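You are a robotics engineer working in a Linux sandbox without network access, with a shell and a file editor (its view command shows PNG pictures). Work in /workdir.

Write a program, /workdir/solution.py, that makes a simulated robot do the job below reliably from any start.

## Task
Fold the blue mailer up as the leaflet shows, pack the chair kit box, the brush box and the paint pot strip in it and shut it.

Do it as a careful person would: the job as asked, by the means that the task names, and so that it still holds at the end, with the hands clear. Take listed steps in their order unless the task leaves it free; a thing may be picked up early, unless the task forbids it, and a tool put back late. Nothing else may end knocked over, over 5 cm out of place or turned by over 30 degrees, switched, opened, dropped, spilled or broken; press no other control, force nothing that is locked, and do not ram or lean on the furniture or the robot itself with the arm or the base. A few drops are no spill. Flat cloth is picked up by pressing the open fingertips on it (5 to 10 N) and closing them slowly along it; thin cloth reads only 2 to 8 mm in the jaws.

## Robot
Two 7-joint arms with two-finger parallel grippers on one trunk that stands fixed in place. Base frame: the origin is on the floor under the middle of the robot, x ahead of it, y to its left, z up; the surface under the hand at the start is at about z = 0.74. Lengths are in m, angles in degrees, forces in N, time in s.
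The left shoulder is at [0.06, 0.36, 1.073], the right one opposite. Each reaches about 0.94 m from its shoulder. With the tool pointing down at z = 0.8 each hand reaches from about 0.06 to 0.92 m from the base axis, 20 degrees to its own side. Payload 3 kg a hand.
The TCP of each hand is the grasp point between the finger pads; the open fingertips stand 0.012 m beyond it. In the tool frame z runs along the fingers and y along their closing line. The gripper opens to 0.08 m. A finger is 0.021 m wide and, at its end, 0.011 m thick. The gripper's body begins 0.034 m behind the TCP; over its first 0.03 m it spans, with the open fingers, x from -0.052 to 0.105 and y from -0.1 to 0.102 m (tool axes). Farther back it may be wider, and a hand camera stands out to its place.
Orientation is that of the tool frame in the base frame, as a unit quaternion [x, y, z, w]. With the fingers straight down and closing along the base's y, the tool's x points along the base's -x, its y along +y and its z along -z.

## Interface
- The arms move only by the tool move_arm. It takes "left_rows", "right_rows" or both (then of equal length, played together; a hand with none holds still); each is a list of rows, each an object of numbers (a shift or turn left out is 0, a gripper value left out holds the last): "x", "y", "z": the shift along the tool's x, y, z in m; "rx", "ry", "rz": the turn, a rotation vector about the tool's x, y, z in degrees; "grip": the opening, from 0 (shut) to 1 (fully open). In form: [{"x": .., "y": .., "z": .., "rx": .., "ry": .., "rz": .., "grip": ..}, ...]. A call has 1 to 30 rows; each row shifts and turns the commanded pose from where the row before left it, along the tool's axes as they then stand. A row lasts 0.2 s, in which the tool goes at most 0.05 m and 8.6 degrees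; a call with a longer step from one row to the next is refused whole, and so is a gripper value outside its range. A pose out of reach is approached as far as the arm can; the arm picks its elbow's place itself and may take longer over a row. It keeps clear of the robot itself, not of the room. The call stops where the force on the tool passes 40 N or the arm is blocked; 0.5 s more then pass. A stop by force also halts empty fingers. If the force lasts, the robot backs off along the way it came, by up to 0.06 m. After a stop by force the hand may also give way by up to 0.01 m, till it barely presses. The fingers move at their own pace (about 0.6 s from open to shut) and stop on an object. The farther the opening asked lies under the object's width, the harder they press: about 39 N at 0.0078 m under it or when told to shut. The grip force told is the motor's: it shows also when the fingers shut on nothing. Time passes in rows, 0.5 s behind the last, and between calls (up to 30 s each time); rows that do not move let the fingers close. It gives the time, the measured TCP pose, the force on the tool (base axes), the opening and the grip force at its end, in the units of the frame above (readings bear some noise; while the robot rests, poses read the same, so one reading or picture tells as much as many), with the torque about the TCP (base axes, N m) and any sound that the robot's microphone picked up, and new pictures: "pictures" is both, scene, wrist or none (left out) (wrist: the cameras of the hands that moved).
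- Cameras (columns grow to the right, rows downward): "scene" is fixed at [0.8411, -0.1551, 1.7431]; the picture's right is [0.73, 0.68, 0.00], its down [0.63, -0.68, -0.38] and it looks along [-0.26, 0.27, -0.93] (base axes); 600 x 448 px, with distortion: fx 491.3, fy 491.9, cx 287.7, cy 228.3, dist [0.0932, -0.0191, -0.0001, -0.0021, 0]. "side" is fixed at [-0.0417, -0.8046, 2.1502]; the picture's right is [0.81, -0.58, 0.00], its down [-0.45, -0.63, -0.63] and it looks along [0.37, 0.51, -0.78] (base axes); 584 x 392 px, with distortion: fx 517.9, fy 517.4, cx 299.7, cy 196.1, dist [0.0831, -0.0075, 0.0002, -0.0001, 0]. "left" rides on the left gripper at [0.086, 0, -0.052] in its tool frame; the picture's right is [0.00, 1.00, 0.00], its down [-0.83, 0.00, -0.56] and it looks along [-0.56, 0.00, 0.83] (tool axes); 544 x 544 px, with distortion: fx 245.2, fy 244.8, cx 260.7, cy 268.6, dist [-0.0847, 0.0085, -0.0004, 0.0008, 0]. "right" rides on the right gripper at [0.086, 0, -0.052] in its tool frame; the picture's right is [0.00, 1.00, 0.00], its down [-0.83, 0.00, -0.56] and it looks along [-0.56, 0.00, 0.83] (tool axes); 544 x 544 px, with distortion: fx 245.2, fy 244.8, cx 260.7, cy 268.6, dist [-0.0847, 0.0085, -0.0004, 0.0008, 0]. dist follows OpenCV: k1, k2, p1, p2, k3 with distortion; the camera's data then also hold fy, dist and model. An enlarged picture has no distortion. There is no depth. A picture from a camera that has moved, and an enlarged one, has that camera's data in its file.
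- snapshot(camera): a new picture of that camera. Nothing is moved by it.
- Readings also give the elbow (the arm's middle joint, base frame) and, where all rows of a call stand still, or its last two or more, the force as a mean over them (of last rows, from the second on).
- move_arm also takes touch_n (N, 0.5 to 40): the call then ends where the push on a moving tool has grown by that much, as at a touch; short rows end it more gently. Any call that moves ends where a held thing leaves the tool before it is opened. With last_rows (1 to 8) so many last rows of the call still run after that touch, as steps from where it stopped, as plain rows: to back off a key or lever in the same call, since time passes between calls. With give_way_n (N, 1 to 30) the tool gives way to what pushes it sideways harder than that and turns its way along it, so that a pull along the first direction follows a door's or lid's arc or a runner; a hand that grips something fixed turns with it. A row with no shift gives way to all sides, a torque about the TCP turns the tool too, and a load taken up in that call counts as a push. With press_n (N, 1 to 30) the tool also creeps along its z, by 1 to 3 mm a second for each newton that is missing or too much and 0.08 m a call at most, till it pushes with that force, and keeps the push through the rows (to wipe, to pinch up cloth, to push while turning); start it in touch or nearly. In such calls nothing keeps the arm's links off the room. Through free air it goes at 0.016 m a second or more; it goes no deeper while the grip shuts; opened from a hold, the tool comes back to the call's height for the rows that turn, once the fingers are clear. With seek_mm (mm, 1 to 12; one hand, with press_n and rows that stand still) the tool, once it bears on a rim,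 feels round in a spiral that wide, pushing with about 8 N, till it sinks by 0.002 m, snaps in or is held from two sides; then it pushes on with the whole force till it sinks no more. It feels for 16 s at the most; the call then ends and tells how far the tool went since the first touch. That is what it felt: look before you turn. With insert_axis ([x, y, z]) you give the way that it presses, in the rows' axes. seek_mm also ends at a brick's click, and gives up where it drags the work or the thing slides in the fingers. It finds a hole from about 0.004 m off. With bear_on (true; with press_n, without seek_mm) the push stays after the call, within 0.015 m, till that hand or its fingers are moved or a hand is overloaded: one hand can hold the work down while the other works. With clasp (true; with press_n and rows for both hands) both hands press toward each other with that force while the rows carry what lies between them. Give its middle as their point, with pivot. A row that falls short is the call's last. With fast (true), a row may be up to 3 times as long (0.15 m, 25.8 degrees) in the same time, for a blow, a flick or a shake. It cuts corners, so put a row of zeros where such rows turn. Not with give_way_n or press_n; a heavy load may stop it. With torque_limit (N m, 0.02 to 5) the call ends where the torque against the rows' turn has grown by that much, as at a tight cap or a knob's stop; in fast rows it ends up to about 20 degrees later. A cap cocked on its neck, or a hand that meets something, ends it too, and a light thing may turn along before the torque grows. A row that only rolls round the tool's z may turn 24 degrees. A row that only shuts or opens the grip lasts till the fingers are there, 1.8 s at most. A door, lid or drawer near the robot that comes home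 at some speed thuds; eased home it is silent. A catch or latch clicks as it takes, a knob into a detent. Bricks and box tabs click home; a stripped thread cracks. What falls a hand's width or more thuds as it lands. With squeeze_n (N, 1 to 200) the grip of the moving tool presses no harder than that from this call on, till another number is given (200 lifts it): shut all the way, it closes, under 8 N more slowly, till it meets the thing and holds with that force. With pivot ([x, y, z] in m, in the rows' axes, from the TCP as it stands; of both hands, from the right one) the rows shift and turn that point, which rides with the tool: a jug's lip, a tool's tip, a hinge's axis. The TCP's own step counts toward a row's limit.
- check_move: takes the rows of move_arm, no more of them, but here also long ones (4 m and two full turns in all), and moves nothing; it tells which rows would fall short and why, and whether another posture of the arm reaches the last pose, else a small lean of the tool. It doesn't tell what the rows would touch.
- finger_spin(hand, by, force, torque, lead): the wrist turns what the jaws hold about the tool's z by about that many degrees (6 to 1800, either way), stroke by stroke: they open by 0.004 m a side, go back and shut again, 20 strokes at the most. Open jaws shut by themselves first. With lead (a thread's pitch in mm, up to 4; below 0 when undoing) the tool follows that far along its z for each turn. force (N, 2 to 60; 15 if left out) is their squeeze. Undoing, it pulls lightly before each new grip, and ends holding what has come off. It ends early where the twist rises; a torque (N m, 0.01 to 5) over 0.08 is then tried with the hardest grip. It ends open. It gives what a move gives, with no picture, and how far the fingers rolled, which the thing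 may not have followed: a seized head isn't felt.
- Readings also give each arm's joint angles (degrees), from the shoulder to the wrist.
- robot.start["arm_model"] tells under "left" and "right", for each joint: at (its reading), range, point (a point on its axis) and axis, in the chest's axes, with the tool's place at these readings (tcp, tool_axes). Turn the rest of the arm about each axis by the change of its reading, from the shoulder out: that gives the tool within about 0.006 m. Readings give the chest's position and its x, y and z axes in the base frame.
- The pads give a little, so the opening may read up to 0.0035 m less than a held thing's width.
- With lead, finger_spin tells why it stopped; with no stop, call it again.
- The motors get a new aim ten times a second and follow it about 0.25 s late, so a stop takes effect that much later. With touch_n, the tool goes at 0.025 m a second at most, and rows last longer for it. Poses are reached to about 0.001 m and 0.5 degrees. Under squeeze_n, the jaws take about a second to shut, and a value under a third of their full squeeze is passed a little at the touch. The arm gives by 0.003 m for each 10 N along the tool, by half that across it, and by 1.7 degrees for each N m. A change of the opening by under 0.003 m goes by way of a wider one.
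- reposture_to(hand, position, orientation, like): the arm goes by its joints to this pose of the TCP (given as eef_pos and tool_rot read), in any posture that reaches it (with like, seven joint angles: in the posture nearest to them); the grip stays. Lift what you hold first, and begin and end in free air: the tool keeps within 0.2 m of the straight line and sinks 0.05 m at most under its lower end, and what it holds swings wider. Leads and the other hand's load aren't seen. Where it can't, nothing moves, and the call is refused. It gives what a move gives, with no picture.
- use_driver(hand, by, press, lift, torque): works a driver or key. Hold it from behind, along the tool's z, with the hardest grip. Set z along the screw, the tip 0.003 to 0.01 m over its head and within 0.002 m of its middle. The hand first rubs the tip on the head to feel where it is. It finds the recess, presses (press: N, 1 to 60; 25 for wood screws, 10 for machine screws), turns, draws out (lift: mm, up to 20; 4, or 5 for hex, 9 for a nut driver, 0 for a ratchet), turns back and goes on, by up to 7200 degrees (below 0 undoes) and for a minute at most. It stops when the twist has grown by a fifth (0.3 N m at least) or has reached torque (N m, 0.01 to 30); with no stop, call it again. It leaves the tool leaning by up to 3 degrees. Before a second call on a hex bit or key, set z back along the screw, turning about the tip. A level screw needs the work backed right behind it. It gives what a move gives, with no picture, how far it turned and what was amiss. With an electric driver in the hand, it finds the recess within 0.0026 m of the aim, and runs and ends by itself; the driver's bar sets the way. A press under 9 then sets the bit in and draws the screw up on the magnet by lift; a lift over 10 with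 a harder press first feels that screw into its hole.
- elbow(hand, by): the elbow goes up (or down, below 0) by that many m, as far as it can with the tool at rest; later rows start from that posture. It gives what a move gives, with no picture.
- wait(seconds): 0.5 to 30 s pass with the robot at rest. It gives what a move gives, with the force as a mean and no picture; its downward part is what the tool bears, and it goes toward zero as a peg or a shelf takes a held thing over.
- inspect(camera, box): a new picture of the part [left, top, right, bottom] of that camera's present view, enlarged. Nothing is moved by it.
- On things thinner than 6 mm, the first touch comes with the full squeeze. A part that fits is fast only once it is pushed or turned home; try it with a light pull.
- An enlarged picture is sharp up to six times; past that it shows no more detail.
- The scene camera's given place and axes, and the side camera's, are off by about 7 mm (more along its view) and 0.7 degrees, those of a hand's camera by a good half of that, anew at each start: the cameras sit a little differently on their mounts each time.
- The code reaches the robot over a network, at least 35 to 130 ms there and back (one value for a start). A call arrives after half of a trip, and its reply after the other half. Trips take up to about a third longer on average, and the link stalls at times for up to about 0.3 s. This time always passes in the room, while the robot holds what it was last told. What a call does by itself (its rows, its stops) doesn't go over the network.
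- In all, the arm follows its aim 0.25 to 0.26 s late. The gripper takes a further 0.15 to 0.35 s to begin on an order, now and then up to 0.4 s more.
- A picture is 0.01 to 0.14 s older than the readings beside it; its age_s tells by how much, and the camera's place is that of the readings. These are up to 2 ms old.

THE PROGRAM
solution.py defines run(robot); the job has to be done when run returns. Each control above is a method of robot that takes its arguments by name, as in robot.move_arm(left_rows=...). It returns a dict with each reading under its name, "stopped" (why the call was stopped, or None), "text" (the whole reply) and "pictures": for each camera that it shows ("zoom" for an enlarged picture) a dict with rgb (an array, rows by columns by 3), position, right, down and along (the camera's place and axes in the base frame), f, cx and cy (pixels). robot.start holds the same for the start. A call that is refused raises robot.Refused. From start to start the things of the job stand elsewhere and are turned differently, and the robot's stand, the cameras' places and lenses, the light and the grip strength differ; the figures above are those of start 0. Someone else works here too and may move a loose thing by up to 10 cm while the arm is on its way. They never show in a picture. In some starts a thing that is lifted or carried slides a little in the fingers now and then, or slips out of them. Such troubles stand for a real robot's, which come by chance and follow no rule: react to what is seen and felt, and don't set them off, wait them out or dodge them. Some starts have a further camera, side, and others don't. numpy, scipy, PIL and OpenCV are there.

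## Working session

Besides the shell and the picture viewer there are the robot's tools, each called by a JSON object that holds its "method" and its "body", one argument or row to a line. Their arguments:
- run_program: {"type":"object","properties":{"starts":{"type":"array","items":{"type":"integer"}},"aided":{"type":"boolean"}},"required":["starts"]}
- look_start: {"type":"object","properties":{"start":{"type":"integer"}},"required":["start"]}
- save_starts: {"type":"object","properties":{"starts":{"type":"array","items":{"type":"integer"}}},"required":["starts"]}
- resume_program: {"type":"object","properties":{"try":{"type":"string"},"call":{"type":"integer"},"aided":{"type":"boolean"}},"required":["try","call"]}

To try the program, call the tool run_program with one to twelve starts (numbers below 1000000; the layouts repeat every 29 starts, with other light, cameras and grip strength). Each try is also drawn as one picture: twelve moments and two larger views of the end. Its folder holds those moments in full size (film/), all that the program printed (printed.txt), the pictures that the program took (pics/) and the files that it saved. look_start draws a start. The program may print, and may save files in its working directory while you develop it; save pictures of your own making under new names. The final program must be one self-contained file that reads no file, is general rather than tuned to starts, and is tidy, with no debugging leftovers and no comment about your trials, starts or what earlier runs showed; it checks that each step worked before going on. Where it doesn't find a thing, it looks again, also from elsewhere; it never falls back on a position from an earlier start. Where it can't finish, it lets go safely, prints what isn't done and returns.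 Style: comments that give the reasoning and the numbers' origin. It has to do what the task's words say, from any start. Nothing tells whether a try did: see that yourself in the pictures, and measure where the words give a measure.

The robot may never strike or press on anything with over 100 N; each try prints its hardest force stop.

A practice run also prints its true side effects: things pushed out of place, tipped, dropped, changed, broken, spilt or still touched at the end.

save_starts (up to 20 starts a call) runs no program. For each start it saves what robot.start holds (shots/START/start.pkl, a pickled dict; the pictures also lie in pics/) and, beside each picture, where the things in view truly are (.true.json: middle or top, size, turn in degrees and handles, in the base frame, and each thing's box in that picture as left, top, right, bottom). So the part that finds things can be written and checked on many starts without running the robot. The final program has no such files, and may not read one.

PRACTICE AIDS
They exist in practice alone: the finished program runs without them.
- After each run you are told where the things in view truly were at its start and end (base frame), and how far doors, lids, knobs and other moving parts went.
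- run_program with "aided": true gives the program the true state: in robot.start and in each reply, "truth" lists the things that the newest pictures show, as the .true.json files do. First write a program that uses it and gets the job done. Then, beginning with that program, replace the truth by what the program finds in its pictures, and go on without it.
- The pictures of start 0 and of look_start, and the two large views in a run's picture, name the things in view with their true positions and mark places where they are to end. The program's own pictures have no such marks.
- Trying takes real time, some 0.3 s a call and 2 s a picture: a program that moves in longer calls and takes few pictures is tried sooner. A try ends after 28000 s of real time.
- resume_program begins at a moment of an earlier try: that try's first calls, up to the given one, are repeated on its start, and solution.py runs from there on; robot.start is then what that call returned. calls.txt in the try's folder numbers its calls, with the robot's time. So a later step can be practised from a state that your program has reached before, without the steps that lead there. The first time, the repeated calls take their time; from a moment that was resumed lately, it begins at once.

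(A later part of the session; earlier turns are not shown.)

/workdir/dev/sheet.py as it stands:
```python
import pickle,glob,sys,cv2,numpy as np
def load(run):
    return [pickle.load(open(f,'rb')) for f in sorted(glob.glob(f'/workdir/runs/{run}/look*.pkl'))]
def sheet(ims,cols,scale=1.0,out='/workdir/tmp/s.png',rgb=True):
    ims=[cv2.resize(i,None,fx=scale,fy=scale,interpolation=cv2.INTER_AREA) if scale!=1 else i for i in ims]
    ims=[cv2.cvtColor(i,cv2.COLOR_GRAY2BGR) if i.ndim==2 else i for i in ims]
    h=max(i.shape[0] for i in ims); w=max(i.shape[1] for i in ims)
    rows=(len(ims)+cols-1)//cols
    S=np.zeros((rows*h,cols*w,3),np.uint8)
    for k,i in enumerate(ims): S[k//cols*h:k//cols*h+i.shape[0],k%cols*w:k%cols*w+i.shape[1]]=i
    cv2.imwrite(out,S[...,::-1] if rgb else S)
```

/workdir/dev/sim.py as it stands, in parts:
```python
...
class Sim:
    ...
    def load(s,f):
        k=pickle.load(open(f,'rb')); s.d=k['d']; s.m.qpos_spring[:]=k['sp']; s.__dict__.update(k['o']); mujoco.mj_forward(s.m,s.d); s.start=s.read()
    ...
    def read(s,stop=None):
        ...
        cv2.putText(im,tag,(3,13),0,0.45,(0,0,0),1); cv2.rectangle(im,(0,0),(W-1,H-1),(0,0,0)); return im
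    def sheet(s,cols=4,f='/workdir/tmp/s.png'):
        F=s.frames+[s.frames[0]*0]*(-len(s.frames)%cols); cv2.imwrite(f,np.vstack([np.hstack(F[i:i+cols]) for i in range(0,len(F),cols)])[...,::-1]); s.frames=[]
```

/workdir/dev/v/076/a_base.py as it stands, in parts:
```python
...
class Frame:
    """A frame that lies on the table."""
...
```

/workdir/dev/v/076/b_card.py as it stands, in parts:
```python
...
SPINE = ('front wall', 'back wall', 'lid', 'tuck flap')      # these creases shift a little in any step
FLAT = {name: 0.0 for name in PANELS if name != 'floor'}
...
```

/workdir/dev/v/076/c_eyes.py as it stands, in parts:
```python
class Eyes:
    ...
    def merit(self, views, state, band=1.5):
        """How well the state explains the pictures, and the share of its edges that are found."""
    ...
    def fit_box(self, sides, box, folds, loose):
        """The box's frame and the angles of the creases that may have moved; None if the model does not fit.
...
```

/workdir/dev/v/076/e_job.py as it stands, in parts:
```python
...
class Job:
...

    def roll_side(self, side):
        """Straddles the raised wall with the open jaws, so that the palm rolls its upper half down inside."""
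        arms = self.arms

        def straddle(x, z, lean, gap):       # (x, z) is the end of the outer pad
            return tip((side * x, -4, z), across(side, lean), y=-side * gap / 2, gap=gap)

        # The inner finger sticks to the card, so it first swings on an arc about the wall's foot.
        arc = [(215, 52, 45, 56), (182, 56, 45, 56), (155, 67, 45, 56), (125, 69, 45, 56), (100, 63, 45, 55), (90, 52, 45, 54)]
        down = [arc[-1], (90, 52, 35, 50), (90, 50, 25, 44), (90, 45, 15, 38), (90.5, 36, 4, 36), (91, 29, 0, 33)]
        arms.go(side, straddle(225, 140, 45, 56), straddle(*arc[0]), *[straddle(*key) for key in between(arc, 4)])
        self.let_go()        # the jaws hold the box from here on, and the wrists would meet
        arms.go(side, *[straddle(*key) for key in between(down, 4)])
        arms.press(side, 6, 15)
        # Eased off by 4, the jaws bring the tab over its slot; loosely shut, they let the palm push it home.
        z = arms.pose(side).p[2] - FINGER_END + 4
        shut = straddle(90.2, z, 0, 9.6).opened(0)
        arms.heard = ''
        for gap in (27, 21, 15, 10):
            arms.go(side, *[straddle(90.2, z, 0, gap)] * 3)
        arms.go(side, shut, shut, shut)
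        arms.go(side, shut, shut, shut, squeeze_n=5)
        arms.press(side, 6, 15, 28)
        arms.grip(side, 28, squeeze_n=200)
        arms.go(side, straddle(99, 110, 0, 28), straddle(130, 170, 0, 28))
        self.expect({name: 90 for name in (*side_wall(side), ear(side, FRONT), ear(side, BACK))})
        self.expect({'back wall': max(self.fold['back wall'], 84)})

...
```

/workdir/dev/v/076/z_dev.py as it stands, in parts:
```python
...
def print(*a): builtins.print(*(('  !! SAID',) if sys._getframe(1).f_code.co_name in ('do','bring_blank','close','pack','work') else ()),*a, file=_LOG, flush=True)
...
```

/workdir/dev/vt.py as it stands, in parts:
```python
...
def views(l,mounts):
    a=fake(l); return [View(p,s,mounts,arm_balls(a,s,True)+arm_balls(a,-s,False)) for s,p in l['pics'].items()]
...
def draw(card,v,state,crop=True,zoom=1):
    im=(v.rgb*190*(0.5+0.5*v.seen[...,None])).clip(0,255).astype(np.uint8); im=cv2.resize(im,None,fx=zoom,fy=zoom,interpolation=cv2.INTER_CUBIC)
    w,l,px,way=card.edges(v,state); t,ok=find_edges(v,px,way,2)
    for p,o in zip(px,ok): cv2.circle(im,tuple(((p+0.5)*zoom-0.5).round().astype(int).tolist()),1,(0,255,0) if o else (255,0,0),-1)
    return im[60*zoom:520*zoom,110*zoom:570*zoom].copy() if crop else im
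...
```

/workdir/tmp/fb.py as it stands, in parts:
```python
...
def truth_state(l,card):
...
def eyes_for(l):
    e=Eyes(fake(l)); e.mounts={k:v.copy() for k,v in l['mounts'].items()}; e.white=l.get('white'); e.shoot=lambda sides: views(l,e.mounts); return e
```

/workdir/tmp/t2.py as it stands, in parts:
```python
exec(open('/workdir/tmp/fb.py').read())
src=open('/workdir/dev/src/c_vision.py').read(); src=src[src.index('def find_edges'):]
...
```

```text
truly, parts that move: blue mailer left lid wing turns from 90 (shut) to 0 (open) degrees: 0 at the start, -2.6 to 172 on the way, 94 at the end; blue mailer left back ear turns from 90 (shut) to 0 (open) degrees: 0 at the start, -1.1 to 89.5 on the way, 89.4 at the end; blue mailer lid turns from 90 (shut) to 0 (open) degrees: -0 at the start, -118.9 to 95.2 on the way, 95.1 at the end; blue mailer back wall turns from 90 (shut) to 0 (open) degrees: -0 at the start, -0 to 135.4 on the way, 86.1 at the end; blue mailer left outer wall turns from 90 (shut) to 0 (open) degrees: -0 at the start, -0.1 to 90.4 on the way, 89.5 at the end; blue mailer left wall top turns from 90 (shut) to 0 (open) degrees: -0 at the start, -0 to 91.2 on the way, 87.9 at the end; blue mailer tuck flap turns from 90 (shut) to 0 (open) degrees: -0 at the start, -23.2 to 109.5 on the way, 83.7 at the end; blue mailer left inner wall turns from 90 (shut) to 0 (open) degrees: -0 at the start, -0.1 to 107.9 on the way, 91.4 at the end

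start 42: the program ran to its end; ended at 714 s after 361 calls; force stops 0; side effects: none; picture: runs/076_start42/film.png
truly, at the start (base frame, m): blue mailer middle [0.499, 0.171, 0.741], turned -71.0 degrees; chair kit box middle [0.665, -0.184, 0.76], turned 178.0 degrees; blue mailer inside top [0.503, 0.173, 0.743], turned -71.0 degrees; brush box middle [0.662, -0.269, 0.76], turned 178.0 degrees; paint pot strip middle [0.66, -0.343, 0.76], turned 178.0 degrees; blue mailer back wall middle [0.579, 0.199, 0.741], turned to -0.0 degrees (shut 90.0, open 0.0); packing board middle [0.662, -0.269, 0.746], turned 178.0 degrees; blue mailer left back ear middle [0.543, 0.3, 0.741], turned to 0.0 degrees (shut 90.0, open 0.0); blue mailer lid middle [0.658, 0.226, 0.741], turned to -0.0 degrees (shut 90.0, open 0.0); blue mailer right back ear middle [0.613, 0.097, 0.741], turned to 0.0 degrees (shut 90.0, open 0.0); blue mailer left outer wall middle [0.459, 0.287, 0.741], turned to -0.0 degrees (shut 90.0, open 0.0); blue mailer left lid wing middle [0.624, 0.322, 0.741], turned to 0.0 degrees (shut 90.0, open 0.0); blue mailer right outer wall middle [0.539, 0.056, 0.741], turned to -0.0 degrees (shut 90.0, open 0.0); blue mailer front wall middle [0.419, 0.144, 0.741], turned to 0.0 degrees (shut 90.0, open 0.0); blue mailer right lid wing middle [0.691, 0.13, 0.741], turned to 0.0 degrees (shut 90.0, open 0.0); blue mailer left wall top middle [0.447, 0.321, 0.741], turned to -0.0 degrees (shut 90.0, open 0.0)
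truly, at the end (base frame, m): blue mailer middle [0.502, 0.132, 0.741], turned -89.0 degrees; chair kit box middle [0.506, 0.132, 0.751], turned -89.0 degrees; brush box middle [0.505, 0.132, 0.767], turned -89.0 degrees; paint pot strip middle [0.505, 0.14, 0.783], turned -89.0 degrees; blue mailer right wall top middle [0.503, 0.047, 0.809], turned to 82.6 degrees (shut 90.0, open 0.0); blue mailer left wall top middle [0.501, 0.217, 0.809], turned to 78.3 degrees (shut 90.0, open 0.0); blue mailer right lid wing middle [0.508, 0.056, 0.783], turned to 92.4 degrees (shut 90.0, open 0.0); blue mailer left lid wing middle [0.506, 0.207, 0.783], turned to 94.0 degrees (shut 90.0, open 0.0); blue mailer right outer wall middle [0.503, 0.043, 0.775], turned to 89.6 degrees (shut 90.0, open 0.0); blue mailer right inner wall middle [0.503, 0.05, 0.777], turned to 96.7 degrees (shut 90.0, open 0.0); blue mailer left inner wall middle [0.501, 0.213, 0.777], turned to 100.9 degrees (shut 90.0, open 0.0); blue mailer right front ear middle [0.472, 0.046, 0.775], turned to 89.4 degrees (shut 90.0, open 0.0); blue mailer left outer wall middle [0.501, 0.22, 0.775], turned to 89.7 degrees (shut 90.0, open 0.0); blue mailer left front ear middle [0.471, 0.217, 0.775], turned to 89.4 degrees (shut 90.0, open 0.0); blue mailer lid middle [0.506, 0.132, 0.808], turned to 93.2 degrees (shut 90.0, open 0.0); blue mailer left back ear middle [0.531, 0.217, 0.774], turned to 89.4 degrees (shut 90.0, open 0.0)
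truly, parts that move: blue mailer back wall turns from 90 (shut) to 0 (open) degrees: -0 at the start, -0 to 135.3 on the way, 87.8 at the end; blue mailer left back ear turns from 90 (shut) to 0 (open) degrees: 0 at the start, -1 to 89.7 on the way, 89.4 at the end; blue mailer lid turns from 90 (shut) to 0 (open) degrees: -0 at the start, -118.6 to 93.2 on the way, 93.2 at the end; blue mailer right back ear turns from 90 (shut) to 0 (open) degrees: 0 at the start, -1.1 to 90.8 on the way, 89.5 at the end; blue mailer left outer wall turns from 90 (shut) to 0 (open) degrees: -0 at the start, -0.1 to 90.4 on the way, 89.7 at the end; blue mailer left lid wing turns from 90 (shut) to 0 (open) degrees: 0 at the start, -1.5 to 172 on the way, 94 at the end; blue mailer right outer wall turns from 90 (shut) to 0 (open) degrees: -0 at the start, -0 to 90.4 on the way, 89.6 at the end; blue mailer front wall turns from 90 (shut) to 0 (open) degrees: 0 at the start, -14.8 to 147.1 on the way, 87.1 at the end
```

```bash
cd /workdir; dev/sm 076 NOTHING 170 | grep -v -E "heard|is folded|as much as was asked|^END"
```

```text
== 076_start29
  !! stopped in row 3 (left hand): the held thing left the tool; the commanded pose is now the measured one
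  !! stopped in row 1 (left hand): the held thing left the tool; the commanded pose is now the measured one
  !! FIT 0s 530 107 -90.7 err [ 0.4 -3.8 -0.7] FW=83(90) BW=81(82) L=-63(-62) TF=46
  !! FIT 0s 527 107 -91.2 err [ 0.2 -3.7 -0.2] FW=83(90) BW=80(82) L=-66(-65) TF=46
  !! FIT 0s 527 107 -91.2 err [ 0.3 -3.8 -0.2] FW=83(90) BW=80(82) L=-66(-66) TF=46
== 076_start30
  !! FIT 1s 552 155 -90.0 err [0.4 0.1 0. ] FW=90(90) BW=49(49) L=-50 TF=38 RFE=0(85) RBE=79(80)
  !! stopped in row 3 (right hand): the held thing left the tool; the commanded pose is now the measured one
  !! stopped in row 3 (right hand): the held thing left the tool; the commanded pose is now the measured one
  !! stopped in row 3 (left hand): the held thing left the tool; the commanded pose is now the measured one
  !! FIT 0s 545 126 -90.6 err [ 1.5 -3.9 -0.6] FW=86(90) BW=81(83) L=-62(-62) TF=46
  !! FIT 0s 550 126 -90.5 err [ 5.3 -3.8  0.5] FW=88(87) BW=85(83) L=-70(-66) TF=48
  !! FIT 0s 550 126 -90.5 err [ 5.3 -3.6  0.5] FW=88(87) BW=85(83) L=-70(-66) TF=48
== 076_start31
  !! stopped in row 3 (right hand): the held thing left the tool; the commanded pose is now the measured one
  !! stopped in row 3 (left hand): the held thing left the tool; the commanded pose is now the measured one
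  !! FIT 1s 557 123 -90.0 err [ 3.8 -2.3  0. ] FW=90(90) BW=84(83) L=-65 TF=47 LLW=93
  !! FIT 1s 561 128 -90.2 err [ 7.8  2.9 -0.2] FW=90(90) BW=86(83) L=-71 TF=48 RLW=91
  !! FIT 0s 527 118 -90.5 err [ 2.  -3.9 -0.5] FW=83(90) BW=82(83) L=-64(-63) TF=46
  !! FIT 0s 529 118 -89.3 err [ 4.5 -3.7  0.7] FW=90(88) BW=84(83) L=-69(-66) TF=47
  !! FIT 0s 530 118 -89.6 err [ 4.8 -3.6  0.4] FW=90(88) BW=84(83) L=-70(-66) TF=47
== 076_start32
  !! stopped in row 3 (right hand): the held thing left the tool; the commanded pose is now the measured one
  !! stopped in row 3 (right hand): the held thing left the tool; the commanded pose is now the measured one
  !! FIT 1s 546 130 -87.5 err [ 0.6 -0.5  0.5] FW=90(90) BW=83(83) L=-49(-48) TF=46 LFE=-8(85) LBE=76(77)
  !! FIT 2s 546 130 -87.5 err [ 1.1 -0.1  0.5] FW=90(90) BW=83(83) L=-49(-48) TF=46 LFE=-8(87) LBE=77(77)
  !! FIT 1s 546 130 -87.5 err [ 1.2 -0.2  0.5] FW=90(90) BW=83(83) L=-49(-48) TF=46 LFE=-8(88) LBE=76(77)
  !! SAID Stopped, as three tries to fold the left ears in have failed.  Not done: the left ears and side wall; the lid's wings; packing the three things; shutting the li
== 076_start33
  !! stopped in row 3 (right hand): the held thing left the tool; the commanded pose is now the measured one
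  !! stopped in row 3 (left hand): the held thing left the tool; the commanded pose is now the measured one
  !! FIT 0s 531 106 -91.3 err [ 0.1 -5.6 -0.3] FW=83(90) BW=81(83) L=-65(-64) TF=48
  !! FIT 0s 535 107 -90.6 err [ 4.1 -5.2  0.4] FW=89(88) BW=84(83) L=-71(-67) TF=49
  !! FIT 0s 535 107 -90.6 err [ 4.  -5.2  0.4] FW=89(88) BW=84(83) L=-71(-68) TF=48
== 076_start34
  !! stopped in row 3 (right hand): the held thing left the tool; the commanded pose is now the measured one
  !! stopped in row 3 (right hand): the held thing left the tool; the commanded pose is now the measured one
  !! stopped in row 3 (left hand): the held thing left the tool; the commanded pose is now the measured one
  !! FIT 0s 543 134 -84.5 err [ 5.  -4.1  2.5] FW=88(90) BW=88(83) L=-68(-62) TF=44
  !! FIT 0s 539 134 -87.0 err [ 0.7 -5.3  0. ] FW=83(89) BW=81(83) L=-66(-66) TF=46
  !! FIT 0s 539 134 -86.9 err [ 0.7 -5.2  0.1] FW=83(89) BW=81(83) L=-66(-66) TF=46
== 076_start36
  !! FIT 1s 538 131 -89.1 err [-0.5  0.6 -0.1] FW=90(89) BW=50(50) L=-49 TF=41 RFE=0(84) RBE=80(80)
  !! stopped in row 3 (right hand): the held thing left the tool; the commanded pose is now the measured one
  !! FIT 0s 536 125 -84.4 err [-0.  -3.7 -0.4] FW=83(89) BW=81(83) L=-66(-66) TF=43
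  !! FIT 2s 536 127 -84.3 err [ 0.4 -1.8 -0.3] FW=89 BW=89 L=106(78) TF=88
  !! FIT 1s 535 127 -84.3 err [ 0.4 -1.6 -0.3] FW=89 BW=89 L=105(92) TF=88
== 076_start38
  !! FIT 0s 557 161 -90.6 err [-0.8 -5.  -0.6] FW=83(90) BW=81(83) L=-64(-63) TF=45
  !! FIT 0s 555 161 -90.6 err [-0.7 -5.3 -0.6] FW=83(90) BW=81(83) L=-66(-67) TF=46
  !! FIT 0s 556 161 -90.5 err [ 0.  -5.2 -0.5] FW=83(90) BW=81(83) L=-67(-67) TF=46
== 076_start39
  !! FIT 2s 536 237 -89.0 err [-0.1 -0.5 -0. ] FW=90(90) BW=49(49) L=-48 TF=39 RFE=0(85) RBE=79(80)
  !! stopped in row 3 (right hand): the held thing left the tool; the commanded pose is now the measured one
  !! stopped in row 3 (right hand): the held thing left the tool; the commanded pose is now the measured one
  !! stopped in row 3 (left hand): the held thing left the tool; the commanded pose is now the measured one
  !! stopped in row 3 (left hand): the held thing left the tool; the commanded pose is now the measured one
  !! FIT 0s 527 162 -90.1 err [ 1.5 -3.9 -0.1] FW=90(86) BW=83(83) L=-68(-66) TF=46
  !! FIT 0s 527 162 -90.0 err [ 1.5 -3.9  0. ] FW=89(86) BW=83(83) L=-68(-66) TF=46
  !! stopped in row 1 (left hand): the held thing left the tool; the commanded pose is now the measured one
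== 076_start41
  !! stopped in row 3 (right hand): the held thing left the tool; the commanded pose is now the measured one
  !! stopped in row 3 (left hand): the held thing left the tool; the commanded pose is now the measured one
  !! stopped in row 3 (left hand): the held thing left the tool; the commanded pose is now the measured one
  !! SAID Packing: the chair kit box has slipped out.
  !! SAID Packing: the chair kit box has slipped out.
  !! FIT 0s 540 125 -89.3 err [ 1.1 -3.8 -0.3] FW=83(90) BW=83(83) L=-64(-63) TF=45
  !! FIT 0s 539 125 -89.5 err [ 1.1 -3.7 -0.5] FW=83(90) BW=82(83) L=-67(-66) TF=45
  !! FIT 0s 539 125 -89.5 err [ 0.9 -3.8 -0.5] FW=85(90) BW=81(83) L=-67(-66) TF=45
== 076_start42
  !! stopped in row 3 (right hand): the held thing left the tool; the commanded pose is now the measured one
  !! FIT 1s 541 129 -89.9 err [-0.4  0.4  0.1] FW=90(90) BW=82(82) L=-49(-48) TF=47 LFE=0(84) LBE=76(76)
  !! stopped in row 3 (left hand): the held thing left the tool; the commanded pose is now the measured one
  !! stopped in row 3 (left hand): the held thing left the tool; the commanded pose is now the measured one
  !! stopped in row 1 (left hand): the held thing left the tool; the commanded pose is now the measured one
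== 076_start85
  !! stopped in row 3 (right hand): the held thing left the tool; the commanded pose is now the measured one
  !! stopped in row 3 (left hand): the held thing left the tool; the commanded pose is now the measured one
  !! FIT 0s 609 120 -90.4 err [ 4.5 -3.6 -0.4] FW=89(88) BW=86(83) L=-71(-66) TF=44
  !! FIT 0s 609 120 -90.4 err [ 4.5 -3.7 -0.4] FW=88(88) BW=86(83) L=-72(-66) TF=44
  !! FIT 2s 603 122 -89.9 err [ 0.3 -2.5  0.1] FW=89 BW=86 L=93(81) TF=88
```

```bash
cd /workdir; grep -E "THING|SAID|pick|put_in|withdraw|!!" runs/076_start41/log.txt | sed -n '/THING search/,$p' | head -48 | cut -c1-170 | sed -E 's/ q\[.*//'; for s in 29 42 30; do echo == $s; grep -E "roll_side" runs/076_start$s/log.txt | sed -E 's/ q\[.*//; s/roll_side //' | tail -13 | tr '\n' ';'; echo; done
```

```text
THING search chair kit box 0.65 err [-2.   0.9] 1 z-6 inbox [512.6 163.9  20. ] 85 tilt 0
THING close_in chair kit box 0.89 err [-0.1  1. ] 0 z0 inbox [512.6 163.9  20. ] 85 tilt 0
THING close_in brush box 0.84 err [-1.  -0.1] 0 z0 inbox [427.6 170.2  20. ] 85 tilt 0
THING close_in paint pot strip 0.22 inbox [353.7 176.3  20. ] 85 tilt 0 NONE
THING close_in chair kit box 0.83 err [-0. -0.] 0 z0 inbox [485.7 176.3  20. ] 87 tilt 0
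THING close_in brush box 0.59 err [-0. -0.] 1 z0 inbox [427.6 170.2  20. ] 85 tilt 0
THING close_in paint pot strip 0.25 inbox [353.7 176.3  20. ] 85 tilt 0 NONE
THING close_in chair kit box 0.91 err [-0.  1.] 0 z0 inbox [485.7 176.3  20. ] 87 tilt 0
THING close_in brush box 0.73 err [-0. -0.] 0 z0 inbox [427.6 170.2  20. ] 85 tilt 0
THING close_in paint pot strip 0.23 inbox [353.7 176.3  20. ] 85 tilt 0 NONE
#280 pick R[488.7,177.0,53.4] F[-1,0,0] g62.9
#281 pick R[488.5,176.1,31.4] F[2,0,0] g62.9
#282 pick R[488.7,176.2,31.9] F[0,-1,0] g50.4
#283 pick R[489.4,176.3,114.0] F[-1,1,0] g50.4
#284 put_in R[315.0,42.1,115.6] F[-1,0,1] g0.2
  !! heard: thud | stopped in row 11 (right hand): the held thing left the tool; the commanded pose is now the measured one
#285 put_in R[232.9,-25.2,115.3] F[0,0,1] g0.2
  !! SAID Packing: the chair kit box has slipped out.
#286 withdraw L[-242.8,-32.2,311.7] F[0,0,0] g79.5
#287 withdraw R[232.5,-25.3,115.1] F[0,0,1] g0.2
#288 withdraw R[231.5,-24.8,199.3] F[1,0,-1] g0.2
THING is_packed chair kit box 0.02 inbox [325.8  50.8   8. ] 145 tilt 0 NONE
THING search chair kit box 0.80 err [-2.  -2.5] 1 z6 inbox [325.8  50.8   8. ] 145 tilt 0
THING close_in chair kit box 0.85 err [-0. -0.] 0 z0 inbox [325.8  50.8   8. ] 145 tilt 0
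THING close_in brush box 0.42 err [ 5.  -0.8] 2 z-12 inbox [427.6 170.2  20. ] 85 tilt 0
THING close_in paint pot strip 0.22 inbox [353.7 176.3  20. ] 85 tilt 0 NONE
THING close_in chair kit box 0.86 err [-0. -0.] 0 z0 inbox [325.8  50.8   8. ] 145 tilt 0
THING close_in brush box 0.22 inbox [427.6 170.2  20. ] 85 tilt 0 NONE
THING close_in paint pot strip 0.22 inbox [353.7 176.3  20. ] 85 tilt 0 NONE
#297 pick R[325.5,51.1,40.6] F[0,-1,0] g69.9
#298 pick R[325.5,50.2,19.1] F[0,0,0] g69.9
#299 pick R[325.5,50.2,19.0] F[0,-1,0] g50.4
#300 pick R[325.1,51.2,115.5] F[-1,0,0] g50.4
#301 put_in R[230.5,-24.7,114.4] F[-1,0,0] g0.0
  !! heard: thud | stopped in row 5 (right hand): the held thing left the tool; the commanded pose is now the measured one
#302 put_in R[230.0,-25.7,115.8] F[0,0,0] g0.0
  !! SAID Packing: the chair kit box has slipped out.
#303 withdraw L[-242.4,-31.7,311.5] F[1,1,1] g79.5
#304 withdraw R[230.0,-25.8,115.7] F[1,0,-1] g0.0
#305 withdraw R[230.2,-24.5,198.9] F[1,0,-1] g0.0
THING is_packed chair kit box 0.03 inbox [270.1   5.6   8. ] 165 tilt 0 NONE
THING search chair kit box 0.85 err [-5.6 -2.4] 0 z6 inbox [270.1   5.6   8. ] 165 tilt 0
THING close_in chair kit box 0.89 err [-1.  -0.2] 1 z0 inbox [270.1   5.6   8. ] 165 tilt 0
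THING close_in brush box 0.16 inbox [427.6 170.2  20. ] 85 tilt 0 NONE
THING close_in paint pot strip 0.21 inbox [353.7 176.3  20. ] 85 tilt 0 NONE
THING close_in chair kit box 0.90 err [-1.  -0.2] 1 z0 inbox [270.1   5.6   8. ] 165 tilt 0
THING close_in brush box 0.18 inbox [427.6 170.2  20. ] 85 tilt 0 NONE
THING close_in paint pot strip 0.16 inbox [353.7 176.3  20. ] 85 tilt 0 NONE
== 29
#194 L[-75.2,-3.7,35.4] F[0,-5,14] g32.8;#195 L[-77.0,-4.6,37.1] F[0,0,1] g27.0;#196 L[-79.8,-4.4,38.4] F[0,1,0] g21.4;#197 L[-82.3,-4.6,39.2] F[-1,0,1] g17.2;#198 L[-85.3,-4.6,38.7] F[0,0,-1] g9.9;#199 L[-85.3,-4.6,38.8] F[1,0,-1] g9.9;#200 L[-85.7,-3.6,39.7] F[1,0,0] g8.9;#201 L[-85.3,-4.5,39.4] F[0,1,0] g9.3;#202 L[-85.2,-4.2,38.2] F[0,-2,5] g9.4;#203 L[-85.0,-3.4,35.7] F[-3,-4,14] g9.5;#204 L[-84.8,-3.1,33.6] F[-3,-6,27] g9.4;#205 L[-84.7,-2.6,36.3] F[0,0,2] g27.5;#206 L[-117.6,-5.7,168.6] F[1,1,0] g27.5;
== 42
#204 L[-77.7,-5.5,37.8] F[0,0,0] g27.2;#205 L[-79.5,-4.6,39.2] F[0,0,2] g19.7;#206 L[-81.9,-3.4,40.1] F[-1,0,0] g12.7;#207 L[-82.6,-4.0,39.6] F[1,-2,2] g9.0;#208 L[-85.4,-4.6,38.7] F[0,0,-1] g9.2;#209 L[-85.4,-4.6,38.7] F[0,0,0] g9.2;#210 L[-85.3,-3.1,39.5] F[0,-1,0] g8.5;#211 L[-85.3,-4.3,39.2] F[0,-1,1] g8.5;#212 L[-85.2,-4.1,39.1] F[-1,-2,5] g8.5;#213 L[-85.1,-4.0,39.1] F[-2,-5,15] g8.5;#214 L[-85.2,-3.6,37.7] F[-3,-7,26] g9.2;#215 L[-85.0,-2.7,37.4] F[0,0,0] g28.3;#216 L[-116.6,-4.3,171.6] F[1,1,0] g28.3;
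== 30
#225 L[-74.9,-2.0,35.0] F[0,-2,17] g33.3;#226 L[-77.7,-4.7,37.4] F[1,0,-1] g26.8;#227 L[-79.9,-4.3,38.6] F[0,0,0] g21.2;#228 L[-81.8,-4.8,38.3] F[0,-1,1] g16.3;#229 L[-85.3,-4.2,38.6] F[1,0,0] g9.1;#230 L[-85.3,-4.2,38.7] F[0,0,0] g10.8;#231 L[-85.3,-3.7,38.9] F[0,0,0] g8.4;#232 L[-85.3,-3.8,38.9] F[-1,0,0] g9.4;#233 L[-85.3,-3.0,38.3] F[-1,-2,5] g9.4;#234 L[-85.2,-2.9,35.7] F[-2,-2,13] g9.8;#235 L[-85.2,-2.3,34.5] F[-3,-7,29] g9.8;#236 L[-85.2,-2.3,36.2] F[0,0,1] g27.5;#237 L[-116.0,-4.7,169.4] F[0,1,0] g27.5;
```

```bash
cd /workdir; cat dev/vt.py; cat tmp/fb.py; grep -E "^LOOK|FIT" runs/076_start34/log.txt | sed -n 8,34p | cut -c1-150; ls runs/076_start32/*.pkl | tail -8
```

```text
import sys,time,types; sys.path.insert(0,'/workdir/dev')
from sheet import *
for f in 'a_base b_card c_vision c_eyes d_plan e_job'.split(): exec(compile(open(f'/workdir/dev/src/{f}.py').read(),f,'exec'))
np.set_printoptions(precision=1, suppress=True, linewidth=200)
import json
def fake(l):
    a=Arms.__new__(Arms); a.frame=ROOM
    if 'reading' in l: a.reading=l['reading']
    else:
        a.reading={}
        for k,(p,R,g) in l['hands'].items():
            n=NAME[k]; a.reading.update({n+'_eef_pos':p/1000,n+'_tool_rot':Rotation.from_matrix(R).as_quat(),n+'_finger_gap':g/1000,n+'_elbow':(0.2,-k*0.3,1.38)})
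    return a
def views(l,mounts):
    a=fake(l); return [View(p,s,mounts,arm_balls(a,s,True)+arm_balls(a,-s,False)) for s,p in l['pics'].items()]
def true_frame(T):
    m=T['blue mailer']; A=[];B=[]
    return np.array([m['centre'][0]*1000,m['centre'][1]*1000,m['yaw']])
def true_flat(T):
    # frame of the flat blank from the middles of its panels
    C={'':(0,0),' front wall':(0,-84.25),' back wall':(0,85.05),' lid':(0,168.35),' left outer wall':(-121.75,0),' right outer wall':(121.75,0),' left wall top':(-158.75,0),' right wall top':(158.75,0)}
    A=np.array([c for n,c in C.items() if 'blue mailer'+n in T]); B=np.array([T['blue mailer'+n]['centre'][:2] for n in C if 'blue mailer'+n in T])*1000
    a=(A-A.mean(0))@[1,1j]; b=(B-B.mean(0))@[1,1j]; y=np.angle((b*a.conj()).sum()); o=B.mean(0)@[1,1j]-A.mean(0)@[1,1j]*np.exp(1j*y)
    return np.array([o.real,o.imag,np.degrees(y)])
def draw(card,v,state,crop=True,zoom=1):
    im=(v.rgb*190*(0.5+0.5*v.seen[...,None])).clip(0,255).astype(np.uint8); im=cv2.resize(im,None,fx=zoom,fy=zoom,interpolation=cv2.INTER_CUBIC)
    w,l,px,way=card.edges(v,state); t,ok=find_edges(v,px,way,2)
    for p,o in zip(px,ok): cv2.circle(im,tuple(((p+0.5)*zoom-0.5).round().astype(int).tolist()),1,(0,255,0) if o else (255,0,0),-1)
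    return im[60*zoom:520*zoom,110*zoom:570*zoom].copy() if crop else im
exec(sys.stdin.read())
import glob,pickle
def truth_state(l,card):
    T=l['truth']; fold=l['more'][1]; fold=dict(fold[0] if isinstance(fold,list) else fold); known=[]
    for n in fold:
        t=T.get('blue mailer '+n)
        if t: fold[n]=t['now']; known.append(n)
    m=T['blue mailer']; st=np.r_[m['centre'][0]*1000,m['centre'][1]*1000,m['yaw'],list(fold.values())]
    # refine the frame on the middles of the plain panels
    names=[n for n in known if len(PANELS[n][3])==4 and 'inner' not in n and all(p in known or p=='floor' for p in [PANELS[n][0],PANELS[PANELS[n][0]][0] or 'floor'])]+['floor']
    def res(v):
        Rs,o=card.panels(np.r_[v,st[3:]])
        return np.r_[np.concatenate([(Rs[card.names.index(n)]@np.r_[np.mean(PANELS[n][3],0),0]+o[card.names.index(n)])[:2]-1000*np.array(T['blue mailer'+('' if n=='floor' else ' '+n)]['centre'][:2]) for n in names]),v[2]-st[2]]
    st[:3]=least_squares(res,st[:3]).x
    return st,known
FILES=sorted(glob.glob('/workdir/runs/06[3-9]*/look*fit_box.pkl')+glob.glob('/workdir/runs/07*/look*fit_box.pkl'))
def short(n): return ''.join(w[0] for w in n.split()).upper()
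def eyes_for(l):
    e=Eyes(fake(l)); e.mounts={k:v.copy() for k,v in l['mounts'].items()}; e.white=l.get('white'); e.shoot=lambda sides: views(l,e.mounts); return e
LOOK 8 fit_box: BW=50 FW=79 | 546 130 -90.0
FIT 1s 546 129 -89.6 err [-0.1 -0.8  0.4] FW=79(79) BW=49(50) L=2(0) TF=-3
LOOK 9 fit_box: BW=60 FW=79 L=-41 | 546 131 -89.0
FIT 2s 546 130 -89.2 err [-0.5 -0.5 -0.2] FW=79(79) BW=60(60) L=-41(-41) TF=42
LOOK 10 fit_box: FW=82 LFE=-8 RFE=-8 | 548 132 -89.0
FIT 2s 547 131 -88.4 err [-0.6 -1.   0.6] FW=88(82) BW=58 L=-42 TF=44
LOOK 11 fit_box: BW=46 FW=90 LFE=-8 RBE=80 RFE=84 | 548 133 -88.0
FIT 2s 547 134 -88.2 err [-0.7  0.5 -0.2] FW=88(90) BW=45(46) L=-46 TF=40 RFE=81(84) RBE=79(80)
LOOK 12 fit_box: BW=54 FW=90 LFE=-8 RBE=80 RFE=85 ROW=44 | 546 134 -88.0
FIT 1s 546 135 -87.9 err [0.4 0.8 0.1] FW=88(90) BW=52(54) L=-44 TF=41 ROW=43(44) RWT=45 RIW=7
LOOK 13 fit_box: LFE=-8 RBE=80 RFE=84 RIW=16 ROW=44 RWT=34 | 545 133 -88.0
FIT 2s 544 133 -88.0 err [-0.7 -0.1  0. ] FW=85 BW=54 L=-47 TF=44
LOOK 14 fit_box: BW=87 FW=82 LFE=-8 LLW=-11 L=-23 RBE=82 RIW=16 TF=78 | 534 136 -88.0
FIT 1s 534 137 -87.7 err [0.3 0.8 0.3] FW=84(82) BW=88(87) L=-24(-23) TF=72(78)
LOOK 15 fit_box: LFE=-8 L=-43 RBE=89 RFE=89 RIW=94 ROW=90 RWT=86 TF=43 | 540 142 -87.0
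FIT 4s 539 141 -87.2 err [-0.7 -0.8 -0.2] FW=87 BW=89 L=-43(-43) TF=46(43) ROW=90(90) RWT=95(86) RIW=90(94)
LOOK 16 fit_box: BW=83 FW=90 LBE=78 LFE=85 L=-48 RBE=89 RFE=89 RIW=94 ROW=90 RWT=86 | 540 142 -87.0
FIT 1s 540 141 -87.2 err [-0.2 -0.9 -0.2] FW=88(90) BW=83(83) L=-49(-48) TF=47 LFE=83(85) LBE=77(78)
LOOK 17 fit_box: BW=83 FW=90 LBE=78 LFE=86 L=-51 RBE=89 RFE=89 RIW=94 ROW=90 RWT=86 | 541 140 -87.0
FIT 1s 541 139 -86.8 err [ 0.4 -1.2  0.2] FW=87(90) BW=83(83) L=-52(-51) TF=47 LOW=43 LWT=42 LIW=6
LOOK 18 fit_box: LFE=89 LIW=92 LOW=90 LWT=87 RFE=89 RIW=94 ROW=90 RWT=86 TF=43 | 542 138 -87.0
FIT 4s 542 137 -86.8 err [-0.2 -0.6  0.2] FW=88 BW=83 L=-48 TF=46(43) LOW=90(90) LWT=95(87) LIW=90(92)
LOOK 19 fit_box: BW=83 FW=90 LFE=89 LIW=92 LOW=90 LWT=87 RBE=89 RFE=89 RIW=94 ROW=90 RWT=86 | 543 138 -87.0
FIT 1s 543 135 -86.8 err [ 0.1 -3.4  0.2] FW=90(90) BW=81(83) L=-61 TF=45 LLW=93
LOOK 20 fit_box: LFE=89 LIW=92 LLW=95 LOW=90 LWT=87 RBE=89 RFE=89 RIW=94 ROW=90 RWT=86 | 540 136 -86.0
FIT 0s 540 135 -86.2 err [-0.2 -0.8 -0.2] FW=83 BW=83 L=-60 TF=47
LOOK 21 fit_box: BW=83 FW=90 LBE=89 LFE=89 LIW=92 LOW=90 LWT=87 RFE=89 RIW=94 ROW=90 RWT=85 | 541 137 -86.0
runs/076_start32/look010_fit_box.pkl
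runs/076_start32/look011_fit_box.pkl
runs/076_start32/look012_fit_box.pkl
runs/076_start32/look013_fit_box.pkl
runs/076_start32/look014_fit_box.pkl
runs/076_start32/look015_fit_box.pkl
runs/076_start32/look016_fit_box.pkl
runs/076_start32/states.pkl
```

```bash
cd /workdir; grep -E "roll_side" runs/076_start29/log.txt | grep " R\[" | sed -E 's/ q\[.*//; s/roll_side //' | tail -8 | tr '\n' ';'; echo; grep -oE "[LR]WT=[0-9]+ " runs/076_start29/log.txt | tr -d '\n' | cut -c1-400; echo; grep -E "^#.* (raise_side|roll_side|make_room)|^LOOK" runs/076_start34/log.txt | sed -n 1,1p >/dev/null; python3 dev/vt.py <<E
exec(open('/workdir/tmp/fb.py').read())
ims=[]
for f in ['076_start32/look016','076_start30/look012']:
    f=glob.glob('/workdir/runs/'+f+'*')[0]
    l=pickle.load(open(f,'rb')); e=eyes_for(l); vs=views(l,e.mounts); st,kn=truth_state(l,e.card); names=list(FLAT)
    print(f,l['more'][2])
    k=[3+names.index(n) for n in l['more'][2] if 'front ear' in n]
    if not k: continue
    k=k[0]
    o=[]
    for a in range(-16,101,8):
        s=st.copy(); s[k]=a; o.append(round(e.merit(vs,s,3.5)[0]))
    print(np.array(o)-max(o))
    ims.append(draw(e.card,vs[0],st,zoom=2)[200:700,150:750])
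cv2.imwrite('/workdir/tmp/s.png',np.hstack(ims)[...,::-1])
E
```

```text
#140 R[85.5,-4.2,38.3] F[-1,-1,-1] g11.7;#141 R[85.8,-4.3,38.4] F[3,0,0] g8.8;#142 R[85.8,-3.5,38.6] F[1,-1,0] g9.2;#143 R[85.7,-3.3,38.1] F[3,-4,7] g9.2;#144 R[85.2,-2.9,35.6] F[5,-3,14] g9.8;#145 R[85.0,-2.8,34.0] F[8,-7,29] g10.0;#146 R[85.8,-2.6,36.7] F[1,-2,2] g27.6;#147 R[116.3,-6.3,169.2] F[0,0,0] g27.6;
RWT=58 RWT=35 RWT=81 RWT=81 RWT=81 LWT=36 LWT=84 RWT=81 LWT=84 RWT=81 LWT=84 RWT=81 LWT=83 RWT=80 LWT=83 RWT=80 LWT=83 RWT=80 LWT=83 RWT=80 LWT=83 RWT=80 LWT=83 RWT=80 LWT=83 RWT=80 LWT=83 RWT=80 LWT=83 RWT=80 LWT=83 RWT=80 LWT=83 RWT=80 LWT=83 RWT=80 LWT=83 RWT=80 LWT=83 RWT=80 LWT=83 RWT=80 LWT=83 RWT=80 LWT=83 RWT=80 LWT=83 RWT=80 LWT=83 RWT=80 LWT=83 RWT=80 LWT=83 RWT=80 LWT=83 RWT=80 LWT=83 R

/workdir/runs/076_start32/look016_fit_box.pkl ('back wall', 'left back ear', 'left front ear')
[-25 -16 -21 -35 -25 -22 -18 -17 -17 -17 -13 -13  -5   0  -6]
/workdir/runs/076_start30/look012_fit_box.pkl ('back wall', 'right back ear', 'right front ear')
[-24 -16 -17 -36 -21 -19 -17 -17 -17 -17 -15 -13  -5   0  -6]
```

View /workdir/tmp/s.png

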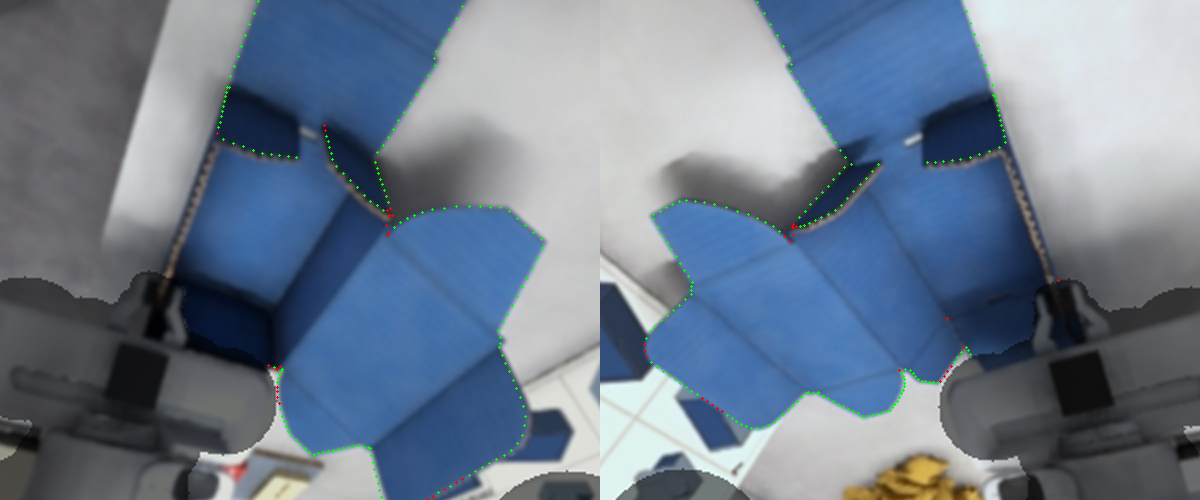

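```bash
cd /workdir; python3 dev/vt.py <<E
exec(open('/workdir/tmp/fb.py').read())
for f in ['076_start32/look016','076_start30/look012']:
    f=glob.glob('/workdir/runs/'+f+'*')[0]
    l=pickle.load(open(f,'rb')); e=eyes_for(l); names=list(FLAT); box,folds,loose=l['more']
    st,kn=truth_state(l,e.card); vs=views(l,e.mounts)
    idx=[0,1,2]+[3+names.index(n) for n in (*SPINE,*loose[1:])]
    print('true',st[idx],e.merit(vs,st))
    _s=e.scan; _t=e.settle
    def scan(v,s,t): r=_s(v,s,t); print('  scan',r[idx],e.merit(v,r)); return r
    def settle(v,*a): r=_t(v,*a); print('  settle',r[idx],e.merit(v,r)); return r
    e.scan=scan; e.settle=settle
    e.fit_box(list(l['pics']),Frame(*box),folds,loose)
E
```

```text
true [545.5 130.2 -87.7  90.   83.  -47.6  46.   77.   87.7] (np.float64(1012.5250244140625), np.float64(0.8513513513513513))
  scan [546.1 129.9 -87.5  90.   83.  -48.6  46.   80.   85. ] (np.float64(1001.125), np.float64(0.8153153153153153))
  settle [546.1 129.7 -87.5  87.5  83.  -48.5  45.4  76.3  86.1] (np.float64(998.5999755859375), np.float64(0.7827868852459017))
  scan [546.1 129.7 -87.5  87.5  83.  -48.5  45.4  80.   86.1] (np.float64(984.5999755859375), np.float64(0.7540983606557377))
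  settle [546.1 129.8 -87.5  87.4  83.1 -48.6  45.7  76.4  86.1] (np.float64(998.9500122070312), np.float64(0.7827868852459017))
  scan [546.1 129.9 -87.5  90.   83.  -48.6  46.   80.   -8. ] (np.float64(993.1749877929688), np.float64(0.821256038647343))
  settle [546.1 129.7 -87.5  90.   83.1 -48.5  45.4  76.3  -8. ] (np.float64(1004.5750122070312), np.float64(0.8502415458937198))
  scan [546.1 129.7 -87.5  90.   83.1 -48.5  45.4  80.   -8. ] (np.float64(990.5750122070312), np.float64(0.8164251207729468))
  settle [546.2 129.8 -87.5  90.   83.1 -48.6  45.7  76.4  -8. ] (np.float64(1005.375), np.float64(0.8502415458937198))
true [551.8 155.  -90.   90.1  49.2 -50.2  37.5  80.1  87. ] (np.float64(972.9749755859375), np.float64(0.895397489539749))
  scan [552.4 155.1 -90.   90.   48.  -50.2  37.5  79.3  85. ] (np.float64(966.1749877929688), np.float64(0.8786610878661087))
  settle [552.6 155.1 -90.   87.8  49.1 -50.1  37.   79.4  86.3] (np.float64(965.4249877929688), np.float64(0.8384615384615385))
  scan [552.6 155.1 -90.   87.8  49.1 -50.1  37.   79.4  86.3] (np.float64(965.4249877929688), np.float64(0.8384615384615385))
  settle [552.6 155.1 -90.   87.7  49.  -50.   37.   79.6  86.3] (np.float64(963.4249877929688), np.float64(0.8346153846153846))
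  scan [552.4 155.1 -90.   90.   48.  -50.2  37.5  79.3  88. ] (np.float64(966.1749877929688), np.float64(0.8786610878661087))
  settle [552.6 155.1 -90.   87.8  49.1 -50.1  37.   79.4  86.3] (np.float64(965.4249877929688), np.float64(0.8384615384615385))
  scan [552.6 155.1 -90.   87.8  49.1 -50.1  37.   79.4  86.3] (np.float64(965.4249877929688), np.float64(0.8384615384615385))
  settle [552.6 155.1 -90.   87.7  49.  -50.   37.   79.6  86.3] (np.float64(963.4249877929688), np.float64(0.8346153846153846))
```

```bash
cd /workdir; for s in 34 33; do grep -E "raise_side" runs/076_start$s/log.txt | tail -9 | sed -E 's/ q\[[^]]*\]//g; s/raise_side //' | tr '\n' ';'; echo; done; ls runs/076_start34/ | grep -v look; sed -n 1,3p runs/076_start34/calls.txt; grep -n -E "^#.*(roll_side|raise_side)" runs/076_start34/log.txt | grep " L\[" | sed -n '10,16p' | sed -E 's/ q\[[^]]*\]//g'; head -c 600 runs/076_start34/printed.txt; grep -o "left inner wall[^;]*on the way" -r runs/07[56]*/*.txt | head
```

```text
#121 R[239.3,-19.9,229.0] F[0,0,0] g0.0;#176 L[-266.8,-29.3,57.7] F[0,0,0] g0.0;#177 R[56.9,-16.8,95.3] F[0,0,-1] g2.9;#178 L[-201.1,-7.0,81.5] F[-4,-1,2] g0.0;#179 L[-166.3,-22.7,87.6] F[-1,-1,0] g0.0 R[60.0,-50.1,58.3] F[0,0,2] g2.9;#182 L[-93.5,-11.5,103.9] F[-1,0,0] g0.0;#183 L[-64.8,-12.4,81.1] F[0,0,5] g0.0;#184 L[-224.3,-12.6,150.3] F[-1,1,-1] g0.0;#185 L[-240.7,-18.9,228.9] F[0,1,0] g0.0;
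#116 R[238.5,-21.0,230.0] F[0,0,1] g0.0;#178 L[-265.9,-30.2,53.8] F[0,0,0] g0.0;#179 R[57.6,-15.5,95.6] F[0,0,0] g2.3;#180 L[-198.5,-6.4,80.8] F[-2,0,1] g0.0;#181 L[-165.8,-22.4,88.8] F[-1,0,0] g0.0 R[56.9,-51.2,58.0] F[1,0,2] g2.3;#184 L[-91.0,-12.9,102.9] F[0,0,1] g0.0;#185 L[-65.1,-11.6,82.1] F[1,0,5] g0.0;#186 L[-225.6,-10.0,152.0] F[0,0,0] g0.0;#187 L[-239.9,-20.7,230.3] F[0,0,0] g0.0;
calls.txt
dist.pkl
err.npy
film
film.png
log.txt
pics
printed.txt
solution.py
states.pkl
1 1.4 s move_arm
2 1.5 s snapshot
3 1.7 s snapshot
193:#188 roll_side L[-90.3,-4.3,90.3] F[0,1,0] g55.7
194:#189 roll_side L[-80.3,-2.9,79.0] F[0,-1,1] g53.9
198:#193 roll_side L[-74.6,-4.6,41.5] F[0,0,-1] g31.7
199:#194 roll_side L[-74.6,-3.9,36.4] F[0,-2,4] g33.2
200:#195 roll_side L[-73.8,-2.9,35.3] F[0,-1,14] g32.6
201:#196 roll_side L[-77.3,-5.9,37.6] F[0,0,0] g27.1
202:#197 roll_side L[-80.8,-4.4,39.1] F[0,0,0] g20.5
```

```bash
cd /workdir; python3 - <<'E'
import glob,re
for d in sorted(glob.glob('runs/07[56]_*')):
    out=[];last={}
    for l in open(d+'/log.txt'):
        m=re.match(r'THING (\w+) (.*?) (-?\d\.\d\d).*inbox \[\s*(\S+)\s+(\S+)\s+(\S+)\s*\] (\S+) tilt (\S+)',l)
        if not m: continue
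        w,n,s,x,y,z,yaw,t=m.groups(); x,y=float(x),float(y)
        if w in('search','close_in'):
            if n in last and abs(x-last[n][0])+abs(y-last[n][1])>3: out.append(f'{n[:5]} moved {x-last[n][0]:.0f},{y-last[n][1]:.0f}')
            last[n]=(x,y)
        if w=='put_in': out.append(f'[{x-230:.0f},{y+25:.0f},{float(z)-104:.0f},t{t},s{s}]')
    print(d[5:],' '.join(out))
E
```

```text
075_start35 [-1,0,0,t0,s0.46] [-2,0,2,t0,s0.25] [-1,-1,-1,t1,s0.32]
075_start37 [3,0,3,t0,s0.56] [-1,1,-1,t0,s0.31] [-1,0,0,t0,s0.22]
075_start40 [0,1,1,t0,s0.45] [2,1,0,t0,s0.29] [0,-0,-1,t0,s0.29]
075_start53 [0,-1,0,t1,s0.44] [0,0,0,t0,s0.29] [1,0,0,t0,s0.31]
075_start54 [-2,0,2,t0,s0.36] [0,0,0,t1,s0.26] [1,0,0,t0,s0.27]
075_start56 
076_start29 [2,1,1,t0,s0.46] [0,1,-1,t1,s0.29] [1,1,0,t0,s0.36]
076_start30 [0,-0,0,t0,s0.48] [-1,-0,0,t0,s0.24] [1,1,0,t0,s0.25]
076_start31 [-1,-1,-1,t0,s0.41] [-0,-1,-1,t1,s0.25] [-0,-1,0,t0,s0.27]
076_start32 
076_start33 [2,-1,0,t0,s0.45] [-1,-1,-3,t0,s0.29] paint moved -4,-7 [1,1,-1,t0,s0.20]
076_start34 [-1,0,0,t0,s0.45] [1,-1,-1,t0,s0.26] [-1,-1,-1,t0,s0.25]
076_start36 [-0,1,0,t1,s0.40] [-0,2,0,t0,s0.26] [-1,1,0,t0,s0.22]
076_start38 [-2,0,-2,t1,s0.48] [-0,0,-2,t1,s0.34] [-1,-2,0,t0,s0.29]
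076_start39 [-2,-0,-1,t0,s0.43] [-2,1,-1,t0,s0.29] [0,-1,-1,t0,s0.28]
076_start41 chair moved -27,12 chair moved -160,-126 chair moved -56,-45 [-0,0,0,t0,s0.44] [-1,-1,0,t0,s0.29] [1,1,1,t1,s0.34]
076_start42 [-0,1,1,t0,s0.44] [-1,1,0,t0,s0.27] [-0,-0,2,t0,s0.20]
076_start85 [1,0,1,t0,s0.42] [0,-1,1,t0,s0.31] [1,0,1,t0,s0.27]
```

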